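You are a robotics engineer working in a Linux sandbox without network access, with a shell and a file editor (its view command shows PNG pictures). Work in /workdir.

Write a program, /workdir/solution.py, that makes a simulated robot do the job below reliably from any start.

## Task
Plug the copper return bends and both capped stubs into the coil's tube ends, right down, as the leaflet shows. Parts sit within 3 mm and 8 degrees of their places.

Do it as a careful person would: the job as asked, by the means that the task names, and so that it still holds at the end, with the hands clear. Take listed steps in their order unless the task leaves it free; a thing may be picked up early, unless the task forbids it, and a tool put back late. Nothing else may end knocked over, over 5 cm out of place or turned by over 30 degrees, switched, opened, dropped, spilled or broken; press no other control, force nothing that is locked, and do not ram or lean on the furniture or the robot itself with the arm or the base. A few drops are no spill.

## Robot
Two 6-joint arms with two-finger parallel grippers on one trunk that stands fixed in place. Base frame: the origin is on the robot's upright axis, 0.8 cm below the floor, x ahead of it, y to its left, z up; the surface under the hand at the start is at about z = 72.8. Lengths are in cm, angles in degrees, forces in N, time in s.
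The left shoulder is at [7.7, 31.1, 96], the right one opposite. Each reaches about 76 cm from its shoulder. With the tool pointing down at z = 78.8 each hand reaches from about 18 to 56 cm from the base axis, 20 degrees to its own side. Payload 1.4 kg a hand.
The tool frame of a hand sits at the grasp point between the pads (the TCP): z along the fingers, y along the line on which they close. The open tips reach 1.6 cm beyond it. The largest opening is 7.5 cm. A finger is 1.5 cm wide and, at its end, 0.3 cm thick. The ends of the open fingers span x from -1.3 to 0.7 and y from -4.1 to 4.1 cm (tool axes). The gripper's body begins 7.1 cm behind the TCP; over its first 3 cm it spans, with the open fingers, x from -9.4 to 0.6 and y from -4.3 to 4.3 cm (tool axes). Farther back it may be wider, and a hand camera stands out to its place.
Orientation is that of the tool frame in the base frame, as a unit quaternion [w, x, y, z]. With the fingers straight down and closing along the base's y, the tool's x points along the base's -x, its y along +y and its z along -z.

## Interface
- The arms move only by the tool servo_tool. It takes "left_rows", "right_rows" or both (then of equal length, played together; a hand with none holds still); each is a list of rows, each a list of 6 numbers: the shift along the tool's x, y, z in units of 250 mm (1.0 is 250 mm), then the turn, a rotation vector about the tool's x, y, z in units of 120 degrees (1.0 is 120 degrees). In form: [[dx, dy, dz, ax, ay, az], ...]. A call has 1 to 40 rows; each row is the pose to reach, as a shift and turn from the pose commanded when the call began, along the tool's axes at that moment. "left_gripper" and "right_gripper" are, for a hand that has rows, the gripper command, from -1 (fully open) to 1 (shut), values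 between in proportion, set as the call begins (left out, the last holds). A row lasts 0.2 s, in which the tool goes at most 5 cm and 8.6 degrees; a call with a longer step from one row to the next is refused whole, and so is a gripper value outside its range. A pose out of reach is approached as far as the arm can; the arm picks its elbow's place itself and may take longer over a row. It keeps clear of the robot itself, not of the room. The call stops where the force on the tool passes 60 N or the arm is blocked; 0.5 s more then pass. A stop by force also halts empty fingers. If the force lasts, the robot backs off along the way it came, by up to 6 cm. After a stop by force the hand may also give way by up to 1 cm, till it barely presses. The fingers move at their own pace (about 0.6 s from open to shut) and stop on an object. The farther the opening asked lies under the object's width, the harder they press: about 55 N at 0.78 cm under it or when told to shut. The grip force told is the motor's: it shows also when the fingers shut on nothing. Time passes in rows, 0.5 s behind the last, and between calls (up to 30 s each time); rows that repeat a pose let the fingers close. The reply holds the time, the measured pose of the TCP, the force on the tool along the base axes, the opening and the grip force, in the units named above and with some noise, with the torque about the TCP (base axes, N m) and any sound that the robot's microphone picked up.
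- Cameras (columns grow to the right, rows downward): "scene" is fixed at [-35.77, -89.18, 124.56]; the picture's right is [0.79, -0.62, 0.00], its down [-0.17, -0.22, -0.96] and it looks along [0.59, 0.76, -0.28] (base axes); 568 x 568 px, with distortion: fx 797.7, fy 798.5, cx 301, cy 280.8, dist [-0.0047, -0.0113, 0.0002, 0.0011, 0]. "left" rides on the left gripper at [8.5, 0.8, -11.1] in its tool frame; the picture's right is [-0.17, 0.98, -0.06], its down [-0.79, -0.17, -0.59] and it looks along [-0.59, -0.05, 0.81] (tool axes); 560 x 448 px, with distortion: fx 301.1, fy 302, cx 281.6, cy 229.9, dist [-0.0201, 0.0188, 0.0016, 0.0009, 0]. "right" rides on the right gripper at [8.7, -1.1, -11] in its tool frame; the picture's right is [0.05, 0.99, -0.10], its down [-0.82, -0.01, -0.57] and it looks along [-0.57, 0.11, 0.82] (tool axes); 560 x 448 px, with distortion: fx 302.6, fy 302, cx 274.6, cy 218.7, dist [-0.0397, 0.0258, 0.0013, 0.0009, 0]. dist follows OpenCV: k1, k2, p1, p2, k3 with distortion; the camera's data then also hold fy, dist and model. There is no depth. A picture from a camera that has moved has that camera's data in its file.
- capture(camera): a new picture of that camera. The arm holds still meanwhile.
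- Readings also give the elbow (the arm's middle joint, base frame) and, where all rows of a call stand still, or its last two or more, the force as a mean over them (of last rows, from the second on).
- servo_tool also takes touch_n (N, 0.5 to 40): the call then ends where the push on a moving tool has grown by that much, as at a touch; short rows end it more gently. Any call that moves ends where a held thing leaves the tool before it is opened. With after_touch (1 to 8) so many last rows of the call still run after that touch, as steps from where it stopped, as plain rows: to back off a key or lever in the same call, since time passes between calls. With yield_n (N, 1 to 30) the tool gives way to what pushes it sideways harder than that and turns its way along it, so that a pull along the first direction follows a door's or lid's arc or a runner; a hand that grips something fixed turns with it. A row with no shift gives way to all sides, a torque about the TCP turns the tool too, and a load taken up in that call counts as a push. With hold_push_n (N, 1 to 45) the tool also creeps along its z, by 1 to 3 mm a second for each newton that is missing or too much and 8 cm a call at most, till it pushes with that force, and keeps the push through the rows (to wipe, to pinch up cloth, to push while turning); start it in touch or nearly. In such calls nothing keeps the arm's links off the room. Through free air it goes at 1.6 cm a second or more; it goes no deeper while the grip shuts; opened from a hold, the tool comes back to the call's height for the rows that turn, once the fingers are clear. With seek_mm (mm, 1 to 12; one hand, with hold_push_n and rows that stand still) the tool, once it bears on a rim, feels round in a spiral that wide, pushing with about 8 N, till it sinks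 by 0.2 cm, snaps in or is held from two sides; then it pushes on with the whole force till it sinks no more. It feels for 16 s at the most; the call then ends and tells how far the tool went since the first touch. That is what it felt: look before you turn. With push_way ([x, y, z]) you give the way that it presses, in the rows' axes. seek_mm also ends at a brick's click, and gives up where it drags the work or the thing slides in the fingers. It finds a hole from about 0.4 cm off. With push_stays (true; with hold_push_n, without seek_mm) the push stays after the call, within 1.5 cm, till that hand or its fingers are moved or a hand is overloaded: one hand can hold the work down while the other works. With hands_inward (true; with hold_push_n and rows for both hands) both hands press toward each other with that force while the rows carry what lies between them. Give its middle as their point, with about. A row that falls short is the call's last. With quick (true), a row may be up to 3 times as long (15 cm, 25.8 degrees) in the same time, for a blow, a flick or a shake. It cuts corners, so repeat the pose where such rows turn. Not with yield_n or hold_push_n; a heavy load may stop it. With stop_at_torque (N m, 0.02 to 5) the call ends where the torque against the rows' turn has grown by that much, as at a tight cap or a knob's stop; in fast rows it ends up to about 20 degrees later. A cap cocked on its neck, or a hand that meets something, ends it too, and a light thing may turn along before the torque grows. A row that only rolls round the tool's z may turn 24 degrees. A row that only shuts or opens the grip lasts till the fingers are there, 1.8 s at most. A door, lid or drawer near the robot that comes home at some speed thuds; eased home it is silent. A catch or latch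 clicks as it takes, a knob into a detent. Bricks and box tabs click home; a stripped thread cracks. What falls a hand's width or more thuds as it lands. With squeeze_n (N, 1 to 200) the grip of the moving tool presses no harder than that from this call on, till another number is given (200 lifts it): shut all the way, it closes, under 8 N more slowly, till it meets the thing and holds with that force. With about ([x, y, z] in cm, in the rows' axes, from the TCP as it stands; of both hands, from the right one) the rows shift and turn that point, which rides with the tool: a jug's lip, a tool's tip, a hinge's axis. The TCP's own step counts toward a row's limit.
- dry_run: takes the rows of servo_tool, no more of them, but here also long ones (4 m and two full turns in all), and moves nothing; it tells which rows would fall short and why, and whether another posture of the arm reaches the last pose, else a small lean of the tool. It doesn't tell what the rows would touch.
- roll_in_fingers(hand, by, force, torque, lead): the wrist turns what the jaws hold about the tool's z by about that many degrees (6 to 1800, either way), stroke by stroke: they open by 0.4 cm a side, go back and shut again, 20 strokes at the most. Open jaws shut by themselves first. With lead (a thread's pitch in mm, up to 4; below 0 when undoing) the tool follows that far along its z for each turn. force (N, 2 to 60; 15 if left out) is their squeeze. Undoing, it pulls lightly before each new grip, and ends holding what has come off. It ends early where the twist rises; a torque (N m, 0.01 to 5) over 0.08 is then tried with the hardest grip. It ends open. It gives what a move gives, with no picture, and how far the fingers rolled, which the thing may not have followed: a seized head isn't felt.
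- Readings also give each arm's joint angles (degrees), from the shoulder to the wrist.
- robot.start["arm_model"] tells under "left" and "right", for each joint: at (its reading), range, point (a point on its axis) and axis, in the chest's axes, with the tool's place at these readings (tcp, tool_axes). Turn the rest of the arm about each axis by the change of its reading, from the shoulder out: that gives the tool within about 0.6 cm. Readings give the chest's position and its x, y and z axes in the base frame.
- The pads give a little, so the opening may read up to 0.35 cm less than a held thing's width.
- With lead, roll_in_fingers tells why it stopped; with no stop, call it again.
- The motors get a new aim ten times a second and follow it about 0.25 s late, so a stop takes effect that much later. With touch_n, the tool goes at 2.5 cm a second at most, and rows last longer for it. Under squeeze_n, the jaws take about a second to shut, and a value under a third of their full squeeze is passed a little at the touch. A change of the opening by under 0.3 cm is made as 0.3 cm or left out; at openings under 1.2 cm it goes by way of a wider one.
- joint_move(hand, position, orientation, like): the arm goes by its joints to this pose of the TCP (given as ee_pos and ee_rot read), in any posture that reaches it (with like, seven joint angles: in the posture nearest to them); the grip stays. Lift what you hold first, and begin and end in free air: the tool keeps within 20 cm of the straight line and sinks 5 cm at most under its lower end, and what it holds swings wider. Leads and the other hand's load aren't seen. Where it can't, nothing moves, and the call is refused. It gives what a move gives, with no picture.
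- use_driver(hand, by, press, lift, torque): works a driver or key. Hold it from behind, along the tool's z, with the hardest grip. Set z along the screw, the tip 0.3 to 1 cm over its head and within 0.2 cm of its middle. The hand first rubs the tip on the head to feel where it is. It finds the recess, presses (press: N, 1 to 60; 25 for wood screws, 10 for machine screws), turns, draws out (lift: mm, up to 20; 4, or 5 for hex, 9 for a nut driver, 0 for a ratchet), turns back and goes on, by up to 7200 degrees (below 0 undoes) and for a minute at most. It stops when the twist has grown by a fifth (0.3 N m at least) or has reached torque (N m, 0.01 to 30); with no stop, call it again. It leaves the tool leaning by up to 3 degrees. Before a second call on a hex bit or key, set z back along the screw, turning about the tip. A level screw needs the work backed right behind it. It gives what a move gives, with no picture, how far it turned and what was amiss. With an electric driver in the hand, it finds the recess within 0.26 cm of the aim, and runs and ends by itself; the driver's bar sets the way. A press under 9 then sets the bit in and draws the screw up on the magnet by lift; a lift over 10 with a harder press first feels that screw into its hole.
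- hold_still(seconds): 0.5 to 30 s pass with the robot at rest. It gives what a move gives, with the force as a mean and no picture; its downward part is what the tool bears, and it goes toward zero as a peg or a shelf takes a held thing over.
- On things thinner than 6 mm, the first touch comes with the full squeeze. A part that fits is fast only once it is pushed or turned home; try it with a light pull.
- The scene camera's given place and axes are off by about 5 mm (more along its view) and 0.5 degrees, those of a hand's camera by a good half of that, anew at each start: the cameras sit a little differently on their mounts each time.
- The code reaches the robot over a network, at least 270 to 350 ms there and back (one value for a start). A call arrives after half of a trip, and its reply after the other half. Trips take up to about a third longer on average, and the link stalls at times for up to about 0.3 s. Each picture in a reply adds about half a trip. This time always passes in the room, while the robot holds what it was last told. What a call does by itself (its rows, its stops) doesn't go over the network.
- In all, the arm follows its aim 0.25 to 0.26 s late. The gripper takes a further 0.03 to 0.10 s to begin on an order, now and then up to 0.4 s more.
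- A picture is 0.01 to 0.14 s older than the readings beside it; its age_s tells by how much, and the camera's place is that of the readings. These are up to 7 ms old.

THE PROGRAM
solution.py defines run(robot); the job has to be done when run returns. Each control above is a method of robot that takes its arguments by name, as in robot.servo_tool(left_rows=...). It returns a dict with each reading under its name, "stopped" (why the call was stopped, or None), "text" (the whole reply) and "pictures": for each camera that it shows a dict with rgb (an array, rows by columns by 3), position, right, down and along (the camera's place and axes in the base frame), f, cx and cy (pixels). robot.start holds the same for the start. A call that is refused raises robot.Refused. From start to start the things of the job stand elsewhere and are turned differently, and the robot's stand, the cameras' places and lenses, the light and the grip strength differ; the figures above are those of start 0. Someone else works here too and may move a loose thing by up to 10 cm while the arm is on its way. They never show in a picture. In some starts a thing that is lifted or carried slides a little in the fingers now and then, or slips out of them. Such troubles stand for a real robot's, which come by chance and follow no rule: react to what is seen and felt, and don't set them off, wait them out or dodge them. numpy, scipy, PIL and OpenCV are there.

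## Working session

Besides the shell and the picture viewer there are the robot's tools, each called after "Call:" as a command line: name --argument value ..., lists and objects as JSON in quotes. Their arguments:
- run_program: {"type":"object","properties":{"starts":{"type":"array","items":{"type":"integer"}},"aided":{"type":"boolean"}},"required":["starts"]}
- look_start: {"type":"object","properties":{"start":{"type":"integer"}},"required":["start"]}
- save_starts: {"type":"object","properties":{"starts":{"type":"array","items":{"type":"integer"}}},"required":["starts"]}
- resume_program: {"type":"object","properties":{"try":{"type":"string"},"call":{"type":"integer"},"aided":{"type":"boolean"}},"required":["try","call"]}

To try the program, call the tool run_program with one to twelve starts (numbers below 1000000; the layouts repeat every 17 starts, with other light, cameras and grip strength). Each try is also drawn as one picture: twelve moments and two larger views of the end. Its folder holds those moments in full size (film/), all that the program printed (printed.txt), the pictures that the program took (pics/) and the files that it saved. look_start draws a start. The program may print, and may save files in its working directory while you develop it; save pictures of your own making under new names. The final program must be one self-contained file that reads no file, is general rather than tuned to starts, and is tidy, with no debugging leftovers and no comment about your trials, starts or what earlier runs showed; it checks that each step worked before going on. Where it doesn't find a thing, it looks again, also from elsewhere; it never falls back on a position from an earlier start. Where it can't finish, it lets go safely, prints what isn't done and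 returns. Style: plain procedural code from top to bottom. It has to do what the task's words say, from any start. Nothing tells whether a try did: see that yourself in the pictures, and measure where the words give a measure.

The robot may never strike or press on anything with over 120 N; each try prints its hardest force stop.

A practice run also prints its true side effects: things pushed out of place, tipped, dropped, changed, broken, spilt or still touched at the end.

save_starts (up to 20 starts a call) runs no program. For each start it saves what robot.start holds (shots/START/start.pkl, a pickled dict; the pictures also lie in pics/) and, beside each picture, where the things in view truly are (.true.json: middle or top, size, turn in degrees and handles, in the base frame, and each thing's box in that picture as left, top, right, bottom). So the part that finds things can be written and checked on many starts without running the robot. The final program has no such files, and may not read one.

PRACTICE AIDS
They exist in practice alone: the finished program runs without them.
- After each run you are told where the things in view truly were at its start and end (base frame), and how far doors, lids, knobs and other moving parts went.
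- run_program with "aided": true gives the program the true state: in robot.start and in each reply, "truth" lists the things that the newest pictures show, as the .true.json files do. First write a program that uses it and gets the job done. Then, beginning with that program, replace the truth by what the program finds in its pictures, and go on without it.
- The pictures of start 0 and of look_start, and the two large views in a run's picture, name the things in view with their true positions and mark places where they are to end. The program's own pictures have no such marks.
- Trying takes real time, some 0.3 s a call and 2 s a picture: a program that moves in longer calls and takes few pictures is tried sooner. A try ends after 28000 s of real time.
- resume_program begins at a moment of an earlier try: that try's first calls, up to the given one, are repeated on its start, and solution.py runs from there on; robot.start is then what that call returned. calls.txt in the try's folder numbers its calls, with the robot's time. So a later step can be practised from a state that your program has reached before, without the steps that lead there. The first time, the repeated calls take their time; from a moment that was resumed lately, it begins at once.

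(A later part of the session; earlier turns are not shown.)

Call:
run_program --starts '[129,130,131,132,133,134,135,136,137,138]'

```text
start 129: the program ran to its end; ended at 867 s after 473 calls; force stops 0; side effects: none; picture: runs/029_start129/film.png
truly, at the start (base frame, cm): return bend middle [27.7, 11.4, 74.1], turned -113.0 degrees; return bend middle [34.8, 10.6, 74.5], turned -100.0 degrees; return bend middle [42.5, 23.0, 74.5], turned 84.0 degrees; return bend middle [47.4, 22.5, 74.5], turned 84.0 degrees; return bend middle [31.2, -16.1, 74.5], turned -102.0 degrees; return bend middle [33.5, -33.7, 72.3], turned -26.0 degrees; return bend middle [38.9, -31.8, 74.1], turned -51.0 degrees; yellow capped inlet stub middle [24.5, -15.8, 75.3], turned -18.0 degrees; blue capped outlet stub middle [25.8, -20.7, 76.2], turned -174.0 degrees; evaporator coil middle [42.7, -1.3, 79.1], turned -96.0 degrees; coil job board middle [37.8, -0.8, 72.7], turned -96.0 degrees; coil leaflet middle [57.8, -16.3, 85.0], turned -96.0 degrees; sponge middle [48.8, -44.9, 73.3]; degreaser spray trigger middle [69.1, -46.3, 94.2], turned to -0.0 degrees (shut 0.0, open 20.0); paint brush middle [57.5, 23.8, 72.5], turned -89.0 degrees
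truly, at the end (base frame, cm): return bend middle [41.4, -14.3, 86.4], turned 145.0 degrees; return bend middle [44.9, 5.1, 86.4], turned -96.0 degrees; return bend middle [41.1, -0.2, 86.4], turned 84.0 degrees; return bend middle [41.8, 7.3, 86.4], turned 84.0 degrees; return bend middle [43.4, -9.8, 86.4], turned -96.0 degrees; return bend middle [44.2, -2.3, 86.4], turned 85.0 degrees; return bend middle [40.4, -7.6, 86.4], turned 84.0 degrees; yellow capped inlet stub middle [42.4, 12.9, 88.1], turned 59.0 degrees; blue capped outlet stub middle [45.4, 10.7, 88.1], turned -106.0 degrees; sponge middle [48.8, -44.9, 73.3]; degreaser spray trigger middle [69.1, -46.3, 94.2], turned to -0.0 degrees (shut 0.0, open 20.0); degreaser spray middle [67.0, -49.3, 85.2], turned -124.0 degrees; long screwdriver middle [60.3, 52.3, 73.4], turned -92.0 degrees; paint brush middle [57.5, 23.8, 72.5], turned -89.0 degrees
truly, parts that move: degreaser spray trigger turns from 0 (shut) to 20 (open) degrees: -0 at the start, -0 to -0 on the way, -0 at the end; long nose pliers handle turns from 0 (shut) to 35 (open) degrees: -0 at the start, -0 to -0 on the way, -0 at the end; bench scale tare button slides from 0 (shut) to 2 (open) mm: -0 at the start, -0 to -0 on the way, -0 at the end
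9 of 9 parts are in place.

start 130: the program ran to its end; ended at 2117 s after 897 calls; force stops 1, the hardest at 60 N; side effects: none; picture: runs/029_start130/film.png
truly, at the start (base frame, cm): return bend middle [50.2, 9.0, 75.0], turned 81.0 degrees; return bend middle [52.7, 24.2, 75.0], turned 84.0 degrees; return bend middle [57.6, 23.6, 75.0], turned 84.0 degrees; return bend middle [62.4, 23.1, 75.0], turned 84.0 degrees; return bend middle [49.4, -18.9, 75.0], turned 165.0 degrees; return bend middle [49.9, -32.1, 72.8], turned 20.0 degrees; return bend middle [57.2, -24.7, 75.0], turned 84.0 degrees; yellow capped inlet stub middle [42.9, -15.7, 76.7], turned -33.0 degrees; blue capped outlet stub middle [37.9, -22.7, 75.8], turned 102.0 degrees; evaporator coil middle [57.4, -0.5, 79.6], turned -96.0 degrees; coil job board middle [52.5, 0.0, 73.2], turned -96.0 degrees
truly, at the end (base frame, cm): return bend middle [59.0, -1.7, 86.8], turned 84.0 degrees; return bend middle [56.0, 0.6, 86.8], turned 84.0 degrees; return bend middle [59.8, 5.8, 86.8], turned 83.0 degrees; return bend middle [79.7, 25.5, 72.8], turned -170.0 degrees; return bend middle [55.2, -6.9, 86.8], turned -96.0 degrees; return bend middle [56.8, 8.0, 86.8], turned 84.0 degrees; return bend middle [58.2, -9.1, 86.8], turned 83.0 degrees; yellow capped inlet stub middle [43.0, -15.7, 76.7], turned -33.0 degrees; blue capped outlet stub middle [37.9, -22.7, 75.8], turned 102.0 degrees; sponge middle [61.8, -47.3, 73.8]
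truly, parts that move: degreaser spray trigger turns from 0 (shut) to 20 (open) degrees: -0 at the start, -0 to -0 on the way, -0 at the end; long nose pliers handle turns from 0 (shut) to 35 (open) degrees: -0 at the start, -0 to -0 on the way, -0 at the end; bench scale tare button slides from 0 (shut) to 2 (open) mm: -0 at the start, -0 to -0 on the way, -0 at the end
Setback with 1 parts in: the part slipped out of the fingers.
Setback with 2 parts in: the part sits badly in the fingers.
Setback with 2 parts in: the part sits badly in the fingers.
Setback with 6 parts in: no part can be gripped.
Setback with 6 parts in: no part can be gripped.
Setback with 6 parts in: no part can be gripped.
Setback with 6 parts in: no part can be gripped.
Setback with 6 parts in: no part can be gripped.
Setback with 6 parts in: no part can be gripped.
Not done: return bend in tube ends (7, 15).
Not done: blue capped outlet stub in tube ends (8,).
Not done: yellow capped inlet stub in tube ends (0,).
6 of 9 parts are in place.

start 131: the program ran to its end; ended at 1543 s after 741 calls; force stops 1, the hardest at 60 N; side effects: none; picture: runs/029_start131/film.png
truly, at the start (base frame, cm): return bend middle [35.4, 10.8, 74.7], turned 144.0 degrees; return bend middle [41.5, 16.7, 74.7], turned -94.0 degrees; return bend middle [46.2, 16.3, 74.7], turned 86.0 degrees; return bend middle [51.0, 15.9, 74.7], turned 86.0 degrees; return bend middle [37.9, -29.9, 74.7], turned 86.0 degrees; return bend middle [39.6, -37.3, 74.3], turned -84.0 degrees; return bend middle [48.8, -39.0, 72.6], turned 28.0 degrees; yellow capped inlet stub middle [31.6, -24.5, 76.4], turned 33.0 degrees; blue capped outlet stub middle [29.8, -36.8, 75.5], turned 82.0 degrees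; evaporator coil middle [46.8, -7.2, 79.2], turned -94.0 degrees; coil job board middle [42.1, -6.8, 73.0], turned -94.0 degrees; coil leaflet middle [62.5, -21.9, 85.3], turned -94.0 degrees; sponge middle [55.7, -49.1, 73.6]
truly, at the end (base frame, cm): return bend middle [44.8, -13.4, 86.2], turned 85.0 degrees; return bend middle [48.9, -0.9, 86.2], turned -95.0 degrees; return bend middle [48.4, -8.2, 86.2], turned 85.0 degrees; return bend middle [45.9, 1.1, 86.2], turned 85.0 degrees; return bend middle [47.8, -15.4, 86.2], turned 86.0 degrees; return bend middle [45.9, -19.8, 86.2], turned -34.0 degrees; return bend middle [45.4, -6.1, 86.2], turned 85.0 degrees; yellow capped inlet stub middle [46.4, 6.5, 87.9], turned 15.0 degrees; blue capped outlet stub middle [49.4, 4.5, 87.9], turned 74.0 degrees; sponge middle [55.7, -49.1, 73.6]; thermostat dial middle [30.2, 84.5, 85.5], turned to -50.0 degrees (shut -50.0, open 50.0); degreaser spray trigger middle [70.4, -53.1, 94.5], turned to -0.0 degrees (shut 0.0, open 20.0); wiring loom middle [54.5, 75.9, 81.5]; long screwdriver middle [63.5, 46.7, 73.7], turned -90.0 degrees; control box middle [36.3, 86.4, 80.7], turned 27.0 degrees; coil leaflet middle [62.5, -21.9, 85.3], turned -94.0 degrees
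truly, parts that move: degreaser spray trigger turns from 0 (shut) to 20 (open) degrees: -0 at the start, -0 to -0 on the way, -0 at the end; long nose pliers handle turns from 0 (shut) to 35 (open) degrees: -0 at the start, -0 to -0 on the way, -0 at the end; thermostat dial turns from -50 (shut) to 50 (open) degrees: -50 at the start, -50 to -50 on the way, -50 at the end
Setback with 0 parts in: the part slipped out of the fingers.
Setback with 4 parts in: a part is not where it was seen.
Setback with 4 parts in: the part slipped out of the fingers.
Setback with 5 parts in: a part may not sit in its place.
9 of 9 parts are in place.

start 132: the program ran to its end; ended at 938 s after 519 calls; force stops 0; side effects: none; picture: runs/029_start132/film.png
truly, at the start (base frame, cm): return bend middle [44.8, 12.9, 74.6], turned 114.0 degrees; return bend middle [52.5, 34.3, 72.4], turned -5.0 degrees; return bend middle [55.6, 23.6, 74.6], turned 85.0 degrees; return bend middle [60.0, 28.2, 74.6], turned 161.0 degrees; return bend middle [46.3, -24.7, 74.6], turned 85.0 degrees; return bend middle [52.8, -29.9, 74.6], turned 177.0 degrees; return bend middle [56.3, -25.6, 74.6], turned 85.0 degrees; yellow capped inlet stub middle [39.2, -19.7, 76.4], turned 90.0 degrees; blue capped outlet stub middle [41.2, -26.6, 76.4], turned 97.0 degrees
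truly, at the end (base frame, cm): return bend middle [55.0, 7.7, 86.7], turned 85.0 degrees; return bend middle [53.7, -7.5, 86.7], turned -95.0 degrees; return bend middle [58.2, 5.5, 86.7], turned 85.0 degrees; return bend middle [54.4, 0.1, 86.7], turned 85.0 degrees; return bend middle [54.8, -14.3, 86.7], turned -35.0 degrees; return bend middle [56.8, -9.7, 86.7], turned -95.0 degrees; return bend middle [57.5, -2.1, 86.7], turned 84.0 degrees; yellow capped inlet stub middle [55.5, 13.4, 88.5], turned 117.0 degrees; blue capped outlet stub middle [58.7, 11.2, 88.5], turned 116.0 degrees
truly, parts that move: long nose pliers handle turns from 0 (shut) to 35 (open) degrees: -0 at the start, -0 to -0 on the way, -0 at the end; degreaser spray trigger turns from 0 (shut) to 20 (open) degrees: -0 at the start, -0 to -0 on the way, -0 at the end; bench scale tare button slides from 0 (shut) to 2 (open) mm: -0 at the start, -0 to -0 on the way, -0 at the end
9 of 9 parts are in place.

start 133: the program ran to its end; ended at 918 s after 472 calls; force stops 0; side effects: none; picture: runs/029_start133/film.png
truly, at the start (base frame, cm): return bend middle [30.6, 25.1, 73.5], turned 53.0 degrees; return bend middle [37.0, 39.8, 73.9], turned 95.0 degrees; return bend middle [41.6, 40.2, 73.9], turned 95.0 degrees; return bend middle [40.3, 47.9, 73.0], turned -5.0 degrees; return bend middle [38.4, 1.9, 73.9], turned 49.0 degrees; return bend middle [46.0, -13.1, 73.0], turned 3.0 degrees; return bend middle [50.3, -4.8, 73.9], turned 95.0 degrees; yellow capped inlet stub middle [34.0, -6.3, 75.5], turned 33.0 degrees; blue capped outlet stub middle [35.6, -14.3, 74.7], turned -96.0 degrees; evaporator coil middle [45.9, 17.7, 78.3], turned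 -85.0 degrees; coil job board middle [41.3, 17.3, 72.2], turned -85.0 degrees; sponge middle [58.9, -25.8, 72.9]; coil leaflet middle [63.9, 5.7, 84.5], turned -85.0 degrees
truly, at the end (base frame, cm): return bend middle [44.3, 18.4, 85.1], turned -85.0 degrees; return bend middle [46.9, 24.0, 85.1], turned -85.0 degrees; return bend middle [43.7, 25.5, 85.1], turned 95.0 degrees; return bend middle [44.9, 11.4, 85.1], turned -85.0 degrees; return bend middle [47.5, 17.0, 85.1], turned -85.0 degrees; return bend middle [47.0, 5.3, 85.1], turned -25.0 degrees; return bend middle [48.2, 9.9, 85.1], turned 95.0 degrees; yellow capped inlet stub middle [43.2, 30.8, 86.8], turned 95.0 degrees; blue capped outlet stub middle [46.4, 29.3, 86.8], turned -30.0 degrees; paint brush middle [54.9, 45.8, 72.0], turned -78.0 degrees; evaporator coil middle [45.9, 17.7, 78.3], turned -85.0 degrees; coil job board middle [41.3, 17.3, 72.2], turned -85.0 degrees; wire brush middle [63.4, 42.4, 73.2], turned -70.0 degrees; sponge middle [58.9, -25.8, 72.9]
truly, parts that move: long nose pliers handle turns from 0 (shut) to 35 (open) degrees: -0 at the start, -0 to -0 on the way, -0 at the end; degreaser spray trigger turns from 0 (shut) to 20 (open) degrees: -0 at the start, -0 to -0 on the way, -0 at the end
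9 of 9 parts are in place.

start 134: the program ran to its end; ended at 1193 s after 605 calls; force stops 1, the hardest at 84 N; side effects: none; picture: runs/029_start134/film.png
truly, at the start (base frame, cm): return bend middle [35.5, 2.2, 73.9], turned -98.0 degrees; return bend middle [43.2, 14.7, 73.9], turned 83.0 degrees; return bend middle [48.0, 14.1, 73.9], turned 83.0 degrees; return bend middle [52.8, 13.5, 73.9], turned 83.0 degrees; return bend middle [37.4, -32.5, 73.9], turned 83.0 degrees; return bend middle [41.8, -38.3, 73.9], turned 157.0 degrees; return bend middle [47.1, -33.7, 73.9], turned 83.0 degrees; yellow capped inlet stub middle [33.9, -25.0, 75.6], turned -10.0 degrees; blue capped outlet stub middle [30.4, -38.7, 74.7], turned 123.0 degrees; evaporator coil middle [47.5, -9.8, 78.5], turned -97.0 degrees; coil job board middle [42.7, -9.2, 72.1], turned -97.0 degrees; coil leaflet middle [62.4, -25.2, 84.4], turned -97.0 degrees; sponge middle [50.4, -50.9, 72.8]
truly, at the end (base frame, cm): return bend middle [45.5, -16.1, 85.6], turned -98.0 degrees; return bend middle [49.4, -11.0, 85.6], turned 82.0 degrees; return bend middle [47.5, -1.4, 85.6], turned 82.0 degrees; return bend middle [50.4, -3.7, 85.6], turned 82.0 degrees; return bend middle [46.5, -8.7, 85.6], turned 82.0 degrees; return bend middle [48.5, -18.3, 85.6], turned -98.0 degrees; return bend middle [46.3, -22.7, 85.6], turned -38.0 degrees; yellow capped inlet stub middle [48.3, 4.1, 87.3], turned -42.0 degrees; blue capped outlet stub middle [51.2, 1.8, 87.3], turned 100.0 degrees; sponge middle [50.4, -50.9, 72.8]; thermostat dial middle [35.0, 82.5, 84.6], turned to -50.0 degrees (shut -50.0, open 50.0); degreaser spray trigger middle [70.1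, -55.9, 93.7], turned to -0.0 degrees (shut 0.0, open 20.0); coil leaflet middle [62.4, -25.2, 84.4], turned -97.0 degrees; wiring loom middle [58.9, 72.8, 80.6]; control box middle [41.2, 84.2, 79.9], turned 24.0 degrees
truly, parts that move: degreaser spray trigger turns from 0 (shut) to 20 (open) degrees: -0 at the start, -0 to -0 on the way, -0 at the end; thermostat dial turns from -50 (shut) to 50 (open) degrees: -50 at the start, -50 to -50 on the way, -50 at the end; long nose pliers handle turns from 0 (shut) to 35 (open) degrees: -0 at the start, -0 to -0 on the way, -0 at the end; bench scale tare button slides from 0 (shut) to 2 (open) mm: -0 at the start, -0 to -0 on the way, -0 at the end; fresh air lever slides from 0 (shut) to 45 (open) mm: 0 at the start, 0 to 0 on the way, 0 at the end
Setback with 6 parts in: the held part could not be measured.
9 of 9 parts are in place.

start 135: the program ran to its end; ended at 1210 s after 604 calls; force stops 0; side effects: none; picture: runs/029_start135/film.png
truly, at the start (base frame, cm): return bend middle [42.5, 8.1, 73.8], turned 114.0 degrees; return bend middle [50.4, 20.4, 73.8], turned 84.0 degrees; return bend middle [55.1, 19.9, 73.8], turned 84.0 degrees; return bend middle [59.9, 19.4, 73.8], turned 84.0 degrees; return bend middle [45.4, -26.1, 73.8], turned 84.0 degrees; return bend middle [52.5, -34.3, 72.9], turned 176.0 degrees; return bend middle [54.9, -27.1, 73.8], turned 84.0 degrees; yellow capped inlet stub middle [41.9, -18.6, 75.4], turned 43.0 degrees; blue capped outlet stub middle [38.2, -23.0, 75.4], turned 20.0 degrees
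truly, at the end (base frame, cm): return bend middle [57.2, 2.6, 85.3], turned 84.0 degrees; return bend middle [53.5, -2.5, 85.3], turned 84.0 degrees; return bend middle [56.5, -4.7, 85.3], turned 84.0 degrees; return bend middle [54.3, 4.7, 85.3], turned 84.0 degrees; return bend middle [55.7, -11.9, 85.3], turned 84.0 degrees; return bend middle [52.8, -9.8, 85.3], turned -96.0 degrees; return bend middle [53.6, -16.3, 85.3], turned -35.0 degrees; yellow capped inlet stub middle [54.8, 10.1, 87.0], turned 86.0 degrees; blue capped outlet stub middle [57.8, 8.0, 87.0], turned 29.0 degrees; sponge middle [61.9, -52.8, 72.7]; degreaser spray trigger middle [74.0, -44.9, 93.6], turned to -0.0 degrees (shut 0.0, open 20.0)
truly, parts that move: degreaser spray trigger turns from 0 (shut) to 20 (open) degrees: -0 at the start, -0 to -0 on the way, -0 at the end; long nose pliers handle turns from 0 (shut) to 35 (open) degrees: -0 at the start, -0 to -0 on the way, -0 at the end
Setback with 0 parts in: the part slipped out of the fingers.
Setback with 1 parts in: the part slipped out of the fingers.
9 of 9 parts are in place.

start 136: the program ran to its end; ended at 1009 s after 541 calls; force stops 0; side effects: none; picture: runs/029_start136/film.png
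truly, at the start (base frame, cm): return bend middle [34.7, 28.4, 75.5], turned 83.0 degrees; return bend middle [42.1, 32.6, 75.5], turned -10.0 degrees; return bend middle [44.1, 27.3, 75.5], turned 83.0 degrees; return bend middle [29.9, -25.3, 74.7], turned -165.0 degrees; return bend middle [38.6, -18.5, 75.5], turned 83.0 degrees; return bend middle [43.3, -19.0, 75.5], turned 83.0 degrees; yellow capped inlet stub middle [29.5, -15.2, 77.2], turned 11.0 degrees; blue capped outlet stub middle [29.0, -19.5, 77.2], turned 61.0 degrees; evaporator coil middle [43.7, 4.1, 79.9], turned -97.0 degrees; coil leaflet middle [58.7, -11.3, 86.1], turned -97.0 degrees; coil job board middle [39.0, 4.7, 73.8], turned -97.0 degrees; sponge middle [44.9, -39.4, 74.5]; paint brush middle [57.5, 29.1, 73.6], turned -86.0 degrees
truly, at the end (base frame, cm): return bend middle [43.1, 12.3, 86.9], turned -97.0 degrees; return bend middle [45.9, 10.2, 86.9], turned -97.0 degrees; return bend middle [45.1, 3.0, 86.9], turned 83.0 degrees; return bend middle [42.2, 5.2, 86.9], turned 83.0 degrees; return bend middle [42.2, -8.3, 86.9], turned 143.0 degrees; return bend middle [44.3, -4.1, 86.9], turned 83.0 degrees; return bend middle [41.4, -1.9, 86.9], turned 83.0 degrees; yellow capped inlet stub middle [43.7, 17.7, 88.5], turned 63.0 degrees; blue capped outlet stub middle [46.6, 15.5, 88.5], turned 102.0 degrees; sponge middle [44.9, -39.4, 74.5]; paint brush middle [57.5, 29.1, 73.6], turned -86.0 degrees; degreaser spray middle [70.8, -45.4, 86.3], turned -151.0 degrees
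truly, parts that move: degreaser spray trigger turns from 0 (shut) to 20 (open) degrees: -0 at the start, -0 to -0 on the way, -0 at the end; long nose pliers handle turns from 0 (shut) to 35 (open) degrees: -0 at the start, -0 to -0 on the way, -0 at the end
Setback with 5 parts in: a part may not sit in its place.
9 of 9 parts are in place.

start 137: the program ran to its end; ended at 920 s after 504 calls; force stops 0; side effects: none; picture: runs/029_start137/film.png
truly, at the start (base frame, cm): return bend middle [40.6, 4.6, 74.4], turned -58.0 degrees; return bend middle [38.5, 14.8, 74.4], turned 54.0 degrees; return bend middle [48.1, 26.5, 74.4], turned 86.0 degrees; return bend middle [52.9, 26.2, 74.4], turned 86.0 degrees; return bend middle [41.7, -27.0, 73.5], turned -2.0 degrees; return bend middle [45.1, -20.7, 74.4], turned 86.0 degrees; return bend middle [48.9, -28.3, 73.5], turned 166.0 degrees; yellow capped inlet stub middle [33.0, -20.7, 76.1], turned 67.0 degrees; blue capped outlet stub middle [32.1, -23.6, 76.1], turned 44.0 degrees; evaporator coil middle [49.0, 2.8, 78.9], turned -94.0 degrees; coil job board middle [44.2, 3.1, 72.6], turned -94.0 degrees; coil leaflet middle [64.7, -11.8, 84.9], turned -94.0 degrees
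truly, at the end (base frame, cm): return bend middle [51.0, 9.1, 86.1], turned -94.0 degrees; return bend middle [50.5, 1.7, 86.1], turned 86.0 degrees; return bend middle [47.4, 3.8, 86.1], turned 86.0 degrees; return bend middle [47.9, 11.1, 86.1], turned 86.0 degrees; return bend middle [50.0, -5.6, 86.1], turned 86.0 degrees; return bend middle [47.0, -3.6, 86.1], turned 86.0 degrees; return bend middle [48.2, -10.1, 86.1], turned 146.0 degrees; yellow capped inlet stub middle [48.3, 16.6, 87.8], turned 105.0 degrees; blue capped outlet stub middle [51.3, 14.6, 87.8], turned 27.0 degrees; sponge middle [56.1, -45.8, 73.3]; degreaser spray trigger middle [72.4, -39.4, 94.2], turned to -0.0 degrees (shut 0.0, open 20.0)
truly, parts that move: degreaser spray trigger turns from 0 (shut) to 20 (open) degrees: -0 at the start, -0 to -0 on the way, -0 at the end; long nose pliers handle turns from 0 (shut) to 35 (open) degrees: -0 at the start, -0 to -0 on the way, -0 at the end; bench scale tare button slides from 0 (shut) to 2 (open) mm: -0 at the start, -0 to -0 on the way, -0 at the end
9 of 9 parts are in place.

start 138: the program ran to its end; ended at 1432 s after 734 calls; force stops 0; side effects: none; picture: runs/029_start138/film.png
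truly, at the start (base frame, cm): return bend middle [37.5, 26.6, 74.2], turned 95.0 degrees; return bend middle [42.2, 27.0, 74.2], turned 95.0 degrees; return bend middle [46.8, 27.5, 74.2], turned 95.0 degrees; return bend middle [51.5, 27.9, 74.2], turned 95.0 degrees; return bend middle [44.4, -23.5, 74.2], turned 24.0 degrees; return bend middle [43.4, -28.8, 73.4], turned -47.0 degrees; return bend middle [55.5, -17.7, 74.2], turned 95.0 degrees; yellow capped inlet stub middle [42.2, -11.9, 75.9], turned -92.0 degrees; blue capped outlet stub middle [39.4, -22.5, 75.9], turned 123.0 degrees; evaporator coil middle [51.2, 4.9, 78.6], turned -85.0 degrees; coil job board middle [46.5, 4.4, 72.5], turned -85.0 degrees; coil leaflet middle [69.4, -7.1, 84.9], turned -85.0 degrees
truly, at the end (base frame, cm): return bend middle [49.0, 12.7, 85.6], turned 95.0 degrees; return bend middle [52.2, 11.2, 85.6], turned 95.0 degrees; return bend middle [49.6, 5.6, 85.6], turned 96.0 degrees; return bend middle [52.9, 4.1, 85.6], turned 95.0 degrees; return bend middle [50.2, -1.5, 85.6], turned 95.0 degrees; return bend middle [52.3, -7.5, 85.6], turned -24.0 degrees; return bend middle [53.5, -3.0, 85.6], turned 95.0 degrees; yellow capped inlet stub middle [48.5, 18.0, 87.2], turned -48.0 degrees; blue capped outlet stub middle [51.7, 16.5, 87.2], turned 154.0 degrees; paint brush middle [60.8, 32.3, 72.5], turned -80.0 degrees; long screwdriver middle [58.8, 60.8, 73.1], turned -81.0 degrees; sponge middle [66.3, -42.3, 73.2]
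truly, parts that move: long nose pliers handle turns from 0 (shut) to 35 (open) degrees: -0 at the start, -0 to -0 on the way, -0 at the end; degreaser spray trigger turns from 0 (shut) to 20 (open) degrees: -0 at the start, -0 to -0 on the way, -0 at the end; bench scale tare button slides from 0 (shut) to 2 (open) mm: -0 at the start, -0 to -0 on the way, -0 at the end
Setback with 2 parts in: the part sits badly in the fingers.
Setback with 2 parts in: the part sits badly in the fingers.
9 of 9 parts are in place.
```

```bash
cd /workdir && ls && ls runs | tail -15 && cmp solution.py final_029.py && wc -l src/*.py
```

```text
dev
final_029.py
pics
runs
shots
solution.py
src
src_015
src_019
src_021
src_028
start0
v
028_start124
028_start125
028_start126
028_start127
028_start128
029_start129
029_start130
029_start131
029_start132
029_start133
029_start134
029_start135
029_start136
029_start137
029_start138
  308 src/a_base.py
  439 src/b_vision.py
  321 src/c_motion.py
  146 src/d_survey.py
  190 src/e_parts.py
  129 src/f_plan.py
  254 src/g_handle.py
   93 src/h_run.py
 1880 total
```

```bash
cd /workdir && cat src/c_motion.py
```

```text
# ---------------------------------------------------------------- keeping clear

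def placed_balls(pose, balls):
    """Balls (x, y, z, radius) of a body that has this pose."""
    return np.c_[carry(pose, balls[:, :3]), balls[:, 3]]


def hand_balls(opening):
    """Balls that fill the hand, in the tool's frame."""
    fingers = FINGER_BALLS + [0, opening / 2, 0, 0]
    return np.vstack([fingers, fingers * [1, -1, 1, 1], BODY_BALLS])


def link_balls(arm, joints):
    """Balls that fill the arm from its foot to the wrist."""
    points, errors = forward(arm, joints)[2], arm["errors"]
    points = np.vstack([points[:1], np.linspace(*points[1:3], 6)[:-1], np.linspace(*points[2:4], 5), points[4:]])
    return np.c_[(points - errors[:3]) @ spin(np.radians(errors[3:6])) / errors[6], np.full(len(points), 4.5)]


def shoulder(arm):
    """The place of the arm's foot."""
    return link_balls(arm, arm["joints"])[0, :3]


def thing_balls(things):
    """Balls that fill the things."""
    balls = [placed_balls(thing["pose"], SHAPES[thing["kind"]]["balls"][::2]) for thing in things]
    return np.vstack([np.zeros((0, 4)), *balls])


def held_pose(arm):
    """The pose of the held part."""
    return tool_pose(arm) @ arm["held"]["pose"]


def load_balls(arm):
    """The hand with what it holds, in the tool's frame."""
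    return np.vstack([hand_balls(arm["opening"])] + ([thing_balls([arm["held"]])] if arm["held"] else []))


def all_but(job, part=None):
    """All loose and seated parts but this one."""
    return [thing for thing in job["loose"] + job["seated"] if thing is not part]


def open_seats(job):
    """The seats still to be filled, in the leaflet's order."""
    return [seat for seat in job["seats"] if not any(seat is taken for taken in job["seated"])]


def on_coil(part):
    """Whether a loose part lies up on the tube ends."""
    return part["pose"][2, 3] > -4


def arm_balls(arm, joints):
    """Balls that fill the whole arm and its load."""
    return np.vstack([placed_balls(tool_at(arm, joints), load_balls(arm)), link_balls(arm, joints)])


def padded(balls):
    """The room that one arm leaves round the other."""
    return balls * [1, 1, 1, 1.45] + [0, 0, 0, 1.3]


def obstacles(job, arm):
    """Balls that fill the tube ends, the parts and the other arm."""
    other = arm["partner"]
    return np.vstack([thing_balls([CUPS] + all_but(job)), padded(arm_balls(other, other["joints"]))])


def free_space(arm, balls, others):
    """Each ball's distance from the bench, the coil, the leaflet, the tools behind, the robot's stand and others."""
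    points, (x, y, z) = balls[:, :3], balls[:, :3].T
    outside = np.maximum(BOXES[:, 0] - points[:, None], points[:, None] - BOXES[:, 1])
    base = carry(to_base(arm["errors"], np.eye(4)), points * arm["errors"][6])
    return np.min([(norm(np.maximum(outside, 0), axis=2) + np.minimum(outside.max(2), 0)).min(1), z - BENCH,
                   np.max([(5.7 + 0.5 * (z - BENCH) - x) * 0.89, y - 10, -36 - y, z - BENCH - 27], 0),
                   np.maximum(arm["fence"] - x, z - BENCH - 4), np.max([2.5 - x, y + 36, z - BENCH - 3.5], 0),
                   np.minimum(np.maximum(base[:, 0] - 15, base[:, 2] - 90), base[:, 0] - 5),
                   (cdist(points, others[:, :3]) - others[:, 3]).min(1)], 0) - balls[:, 3]


def link_room(arm, joints, hand, others):
    """How far the forearm is from all things, and the hand's balls from the upper arm."""
    links = link_balls(arm, joints)
    return min(free_space(arm, links[7:], others).min(), (cdist(links[:5, :3], hand[:, :3]) - hand[:, 3]).min() - 4.5)


def clearance(arm, joints, others):
    """How far the arm and its load are from all things."""
    hand = placed_balls(tool_at(arm, joints), load_balls(arm))
    return min(free_space(arm, hand, others).min(), link_room(arm, joints, hand, others))


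def astray(arm, place):
    """How far forward or back a carried part is from the strip of the bench where the hands could take it up again."""
    return place[0] - np.clip(place[0], *STRIP) if arm["held"] else 0


def sweep(arm, start, goal, step):
    """Evenly spaced joint angles after start up to goal; no part of the hand goes much over step between two."""
    poses = [forward(arm, joints)[0] for joints in np.linspace(start, goal, 7)]
    longest = 6 * max(max(norm(d[:3]), 24 * norm(d[3:])) for d in map(gap, poses[1:], poses))
    return list(np.linspace(start, goal, int(longest / step) + 2)[1:])


def passable(arm, start, goal, others, leash):
    """Whether the way between two postures keeps clear; near its ends it may be as tight as they are."""
    ends = [(tool_at(arm, q)[:3, 3], clearance(arm, q, others) - 0.3) for q in (start, goal)]
    leash += max(abs(astray(arm, end)) for end, _ in ends)
    for joints in sweep(arm, start, goal, 1.8)[:-1]:
        place = tool_at(arm, joints)[:3, 3]
        needed = min([2.0] + [room + 0.08 * norm(place - end) for end, room in ends])
        if abs(astray(arm, place)) > leash or clearance(arm, joints, others) < needed:
            return False
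    return True


def way_points(arm, start, goal, leash):
    """Postures worth trying on the way: above both ends, and scattered between them."""
    poses = []
    for share in RANDOM.uniform(-0.1, 1.1, 60):
        joints = start + share * (goal - start) + RANDOM.normal([0, -0.25, -0.1, 0.1, 0, 0], 0.3) * RANDOM.random()
        poses.append((tool_at(arm, joints), joints))
    for joints, height, pull in product((start, goal), (4, 9, 14, 18, 23), (0, 4, 9, -4)):
        pose = tool_at(arm, joints)
        poses.append((moved(pose, unit((shoulder(arm) - pose[:3, 3]) * [1, 1, 0]) * pull + [0, 0, height]), joints))
    found = []
    for pose, joints in poses:
        off = astray(arm, pose[:3, 3])
        found.append(reach(arm, moved(pose, [np.clip(off, -leash / 2, leash / 2) - off, 0, 0]), joints))
    return [joints for joints in found if joints is not None]


def route(arm, goal, others, leash=1.0):
    """The shortest chain of postures found that leads clear of everything to the goal; None if there is none.

    A carried part is kept low, and strays by more than the leash only where there is no other way.
    """
    stops = [arm["joints"], goal]
    if passable(arm, *stops, others, leash):
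        return stops
    stops += [joints for joints in way_points(arm, *stops, leash) if clearance(arm, joints, others) > 2.3]
    places = np.array(stops) * [5, 5, 4, 2, 2, 1]
    heights = np.array([max(0, tool_at(arm, joints)[2, 3] - 7.5) if arm["held"] else 0 for joints in stops])
    lengths, tried = cdist(places, places) + 0.5 + 0.12 * (heights + heights[:, None]), set()
    while len(tried) < 400:
        chain, onward = [0], dijkstra(lengths, indices=1, return_predecessors=True)[1]
        if onward[0] < 0:
            break
        while chain[-1] != 1:
            chain.append(onward[chain[-1]])
        for a, b in set(zip(chain, chain[1:])) - tried:
            tried.add((a, b))
            if not passable(arm, stops[a], stops[b], others, leash):
                lengths[a, b] = lengths[b, a] = 0
                break
        else:
            return [stops[i] for i in chain]
    return route(arm, goal, others, 4 * leash) if leash < 10 else None


# ---------------------------------------------------------------- moving

def send(arm, commands, opening=None):
    """Sends joint commands as rows; gives why the call ended early, if it did."""
    side, origin = arm["side"], inv(forward(arm, arm["command"])[0])
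    order = {side + "_rows": [(gap(origin @ forward(arm, c)[0], np.eye(4)) / ROW_UNITS).tolist() for c in commands]}
    if opening is not None:
        order[side + "_gripper"] = float(np.clip(1 - opening / 3.75, -1, 1))
    try:
        reply = arm["robot"].servo_tool(quick=True, **order)
    except arm["robot"].Refused as refusal:
        raise Setback(f"a move was refused: {refusal}")
    arm["command"] = commands[-1]
    note_reply(arm, reply)
    note_reply(arm["partner"], reply)
    return reply["stopped"] or ("out of reach" if "out of reach" in reply["text"] else None)


def anchor(arm):
    """Makes the commanded pose known again by a joint move to where the tool is."""
    pose = forward(arm, arm["joints"])[0]
    arm["command"], arm["adrift"] = arm["joints"], False
    try:
        note_reply(arm, arm["robot"].joint_move(
            hand=arm["side"], position=pose[:3, 3].tolist(), like=np.degrees(np.insert(arm["joints"], 2, 0)).tolist(),
            orientation=np.roll(Rotation.from_matrix(pose[:3, :3]).as_quat(), 1).tolist()))
    except arm["robot"].Refused:
        arm["adrift"] = True


def play(arm, commands, opening=None):
    """Plays joint commands and sees that they ran and that a held part is still there."""
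    trouble = send(arm, sweep(arm, arm["command"], commands[0], 9) + commands[1:], opening)
    if trouble:
        anchor(arm["partner"])
        anchor(arm)
    if arm["held"] and arm["opening"] < 0.45:
        arm["held"] = None
        raise Setback("the part slipped out of the fingers")
    return not trouble


def follow(arm, path, opening=None, rest=2):
    """Leads the joints along a path, with each command ahead by what the joint's friction holds back."""
    commands, before, last, way = [], arm["joints"], arm["joints"], np.zeros(6)
    for joints in path:
        going = np.abs(joints - last) > np.radians(0.12)
        way, last = np.where(going, np.sign(joints - last), way), np.where(going, joints, last)
        commands.append(joints + way * np.where(way > 0, *arm["friction"]))
    commands += commands[-1:] * rest
    if not all(play(arm, commands[first:first + 36], opening) for first in range(0, len(commands), 36)):
        return False
    if np.abs(arm["joints"] - path[-1]).max() > 0.15:
        relax(arm)
        return False
    lag = np.clip((arm["command"] - arm["joints"]) * way, 0.4 * FRICTION, 1.8 * FRICTION)
    telling = np.array([way > 0, way < 0]) & ((arm["joints"] - before) * way > np.radians(0.8))
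    arm["friction"] += 0.4 * (rest == 2) * telling * (lag - arm["friction"])
    return True


def travel(arm, goal, others, opening=None):
    """Goes to a posture round all obstacles."""
    if opening is not None and abs(opening - arm["opening"]) > 0.3:
        play(arm, [arm["command"]] * 3, opening)
    for _ in range(2):
        chain = None if goal is None else route(arm, goal, others)
        if chain is None:
            raise Setback("there is no clear way")
        path = []
        for a, b in zip(chain, chain[1:]):
            stretch = sweep(arm, a, b, 3.0)
            path += [(a + stretch[0]) / 2] + stretch[:-1] + [b - (b - a) / len(stretch) / 3, b]
        arrived = follow(arm, path, rest=3)
        if arm["adrift"]:
            anchor(arm["partner"])
            anchor(arm)
        if arrived:
            return
    raise Setback("the arm was held up")


def line(arm, pose, step):
    """Joint angles along the straight way to a pose, as far as the arm reaches."""
    start, path, way = tool_at(arm, arm["joints"]), [arm["joints"]], gap(pose, tool_pose(arm))
    for share in np.linspace(0, 1, int(max(norm(way[:3]), 15 * norm(way[3:])) / step) + 2)[1:]:
        joints = reach(arm, moved(start, share * way), path[-1], min(1.5, leeway(arm, path[0]) - 0.3))
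        if joints is None:
            break
        path.append(joints)
    return path[1:] or path


def glide(arm, pose, opening=None):
    """Takes the tool straight to a pose close by."""
    if not follow(arm, line(arm, pose, 0.6), opening):
        raise Setback("the arm was held up")


def point_jacobian(arm, point):
    """How a point given in the tool's frame shifts, and how the tool turns, with each joint."""
    jacobian = coil_jacobian(arm, arm["joints"])
    jacobian[:3] += np.cross(jacobian[3:].T, tool_pose(arm)[:3, :3] @ point).T
    return jacobian


def trim(arm, rider, goal, weight, enough, flicks):
    """Brings a frame that rides on the tool to its goal by flicks of the joints that overcome friction by a hair."""
    for _ in range(flicks):
        jacobian = point_jacobian(arm, rider[:3, 3])
        slope, miss = weight @ jacobian, weight @ gap(goal, tool_pose(arm) @ rider)
        damping = np.diag(RELUCTANCE) + 0.02 * np.outer(jacobian[2], jacobian[2])
        change = solve(slope.T @ slope + damping, slope.T @ miss)
        change = np.clip(change, -0.04, 0.04) * (norm(slope, axis=0) * np.abs(change) > enough / 2.5)
        if norm(slope @ change) < enough:
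            return
        calm, way, far = arm["joints"], np.sign(change), np.abs(change) > np.radians(0.7)
        last = calm + far * (change + way * np.where(way > 0, *arm["friction"]))
        flick = np.where(far, last, calm + 2.6 * change + way * np.where(way > 0, *arm["stiction"]))
        play(arm, [calm, flick] + [last] * (1 + far.any()))
        say("    trim", np.degrees(change), np.degrees(arm["joints"] - calm))
        short = np.clip(2 * (calm + change - arm["joints"]) * way, -0.005, 0.005) * ~far
        arm["stiction"] = np.clip(arm["stiction"] + short * [way > 0, way < 0], 0.6 * FRICTION, 2.8 * FRICTION)


def bow(arm, angle, rows=1):
    """Lowers the tool by the shoulder alone; what it meets on the way is only touched."""
    shares = [*np.linspace(0, 1, rows + 1)[1:], 1]
    play(arm, [arm["joints"] + np.eye(6)[1] * (share * angle + arm["friction"][0, 1]) for share in shares])


def wind_up(arm, force):
    """How far the soft joints have to be wound up to give the held part a force straight upward."""
    return point_jacobian(arm, carry(arm["held"]["pose"], [0, 0, APEX]))[2] / 100 * force / STIFFNESS


def push(arm, force):
    """Presses the held part straight down."""
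    command = line(arm, raised(tool_pose(arm), -0.2), 1)[-1] + wind_up(arm, -force)
    play(arm, [(command + arm["command"]) / 2] + [command] * 3)


def pull(arm):
    """Draws the held part out of its holes in short steps, each from where the last ended, so that it cannot jam."""
    heights, force = [tool_pose(arm)[2, 3]], 1.5
    while heights[-1] < heights[0] + SEAT and len(heights) < 9:
        follow(arm, [line(arm, raised(tool_pose(arm), 0.4), 1)[-1] + wind_up(arm, force)], rest=1)
        heights.append(tool_pose(arm)[2, 3])
        force += 3 * (heights[-1] < heights[-2] + 0.15)
    say("pull", np.diff(heights), force)


def relax(arm):
    """Takes the strain off the joints."""
    play(arm, [(arm["joints"] + arm["command"]) / 2, arm["joints"]])
```

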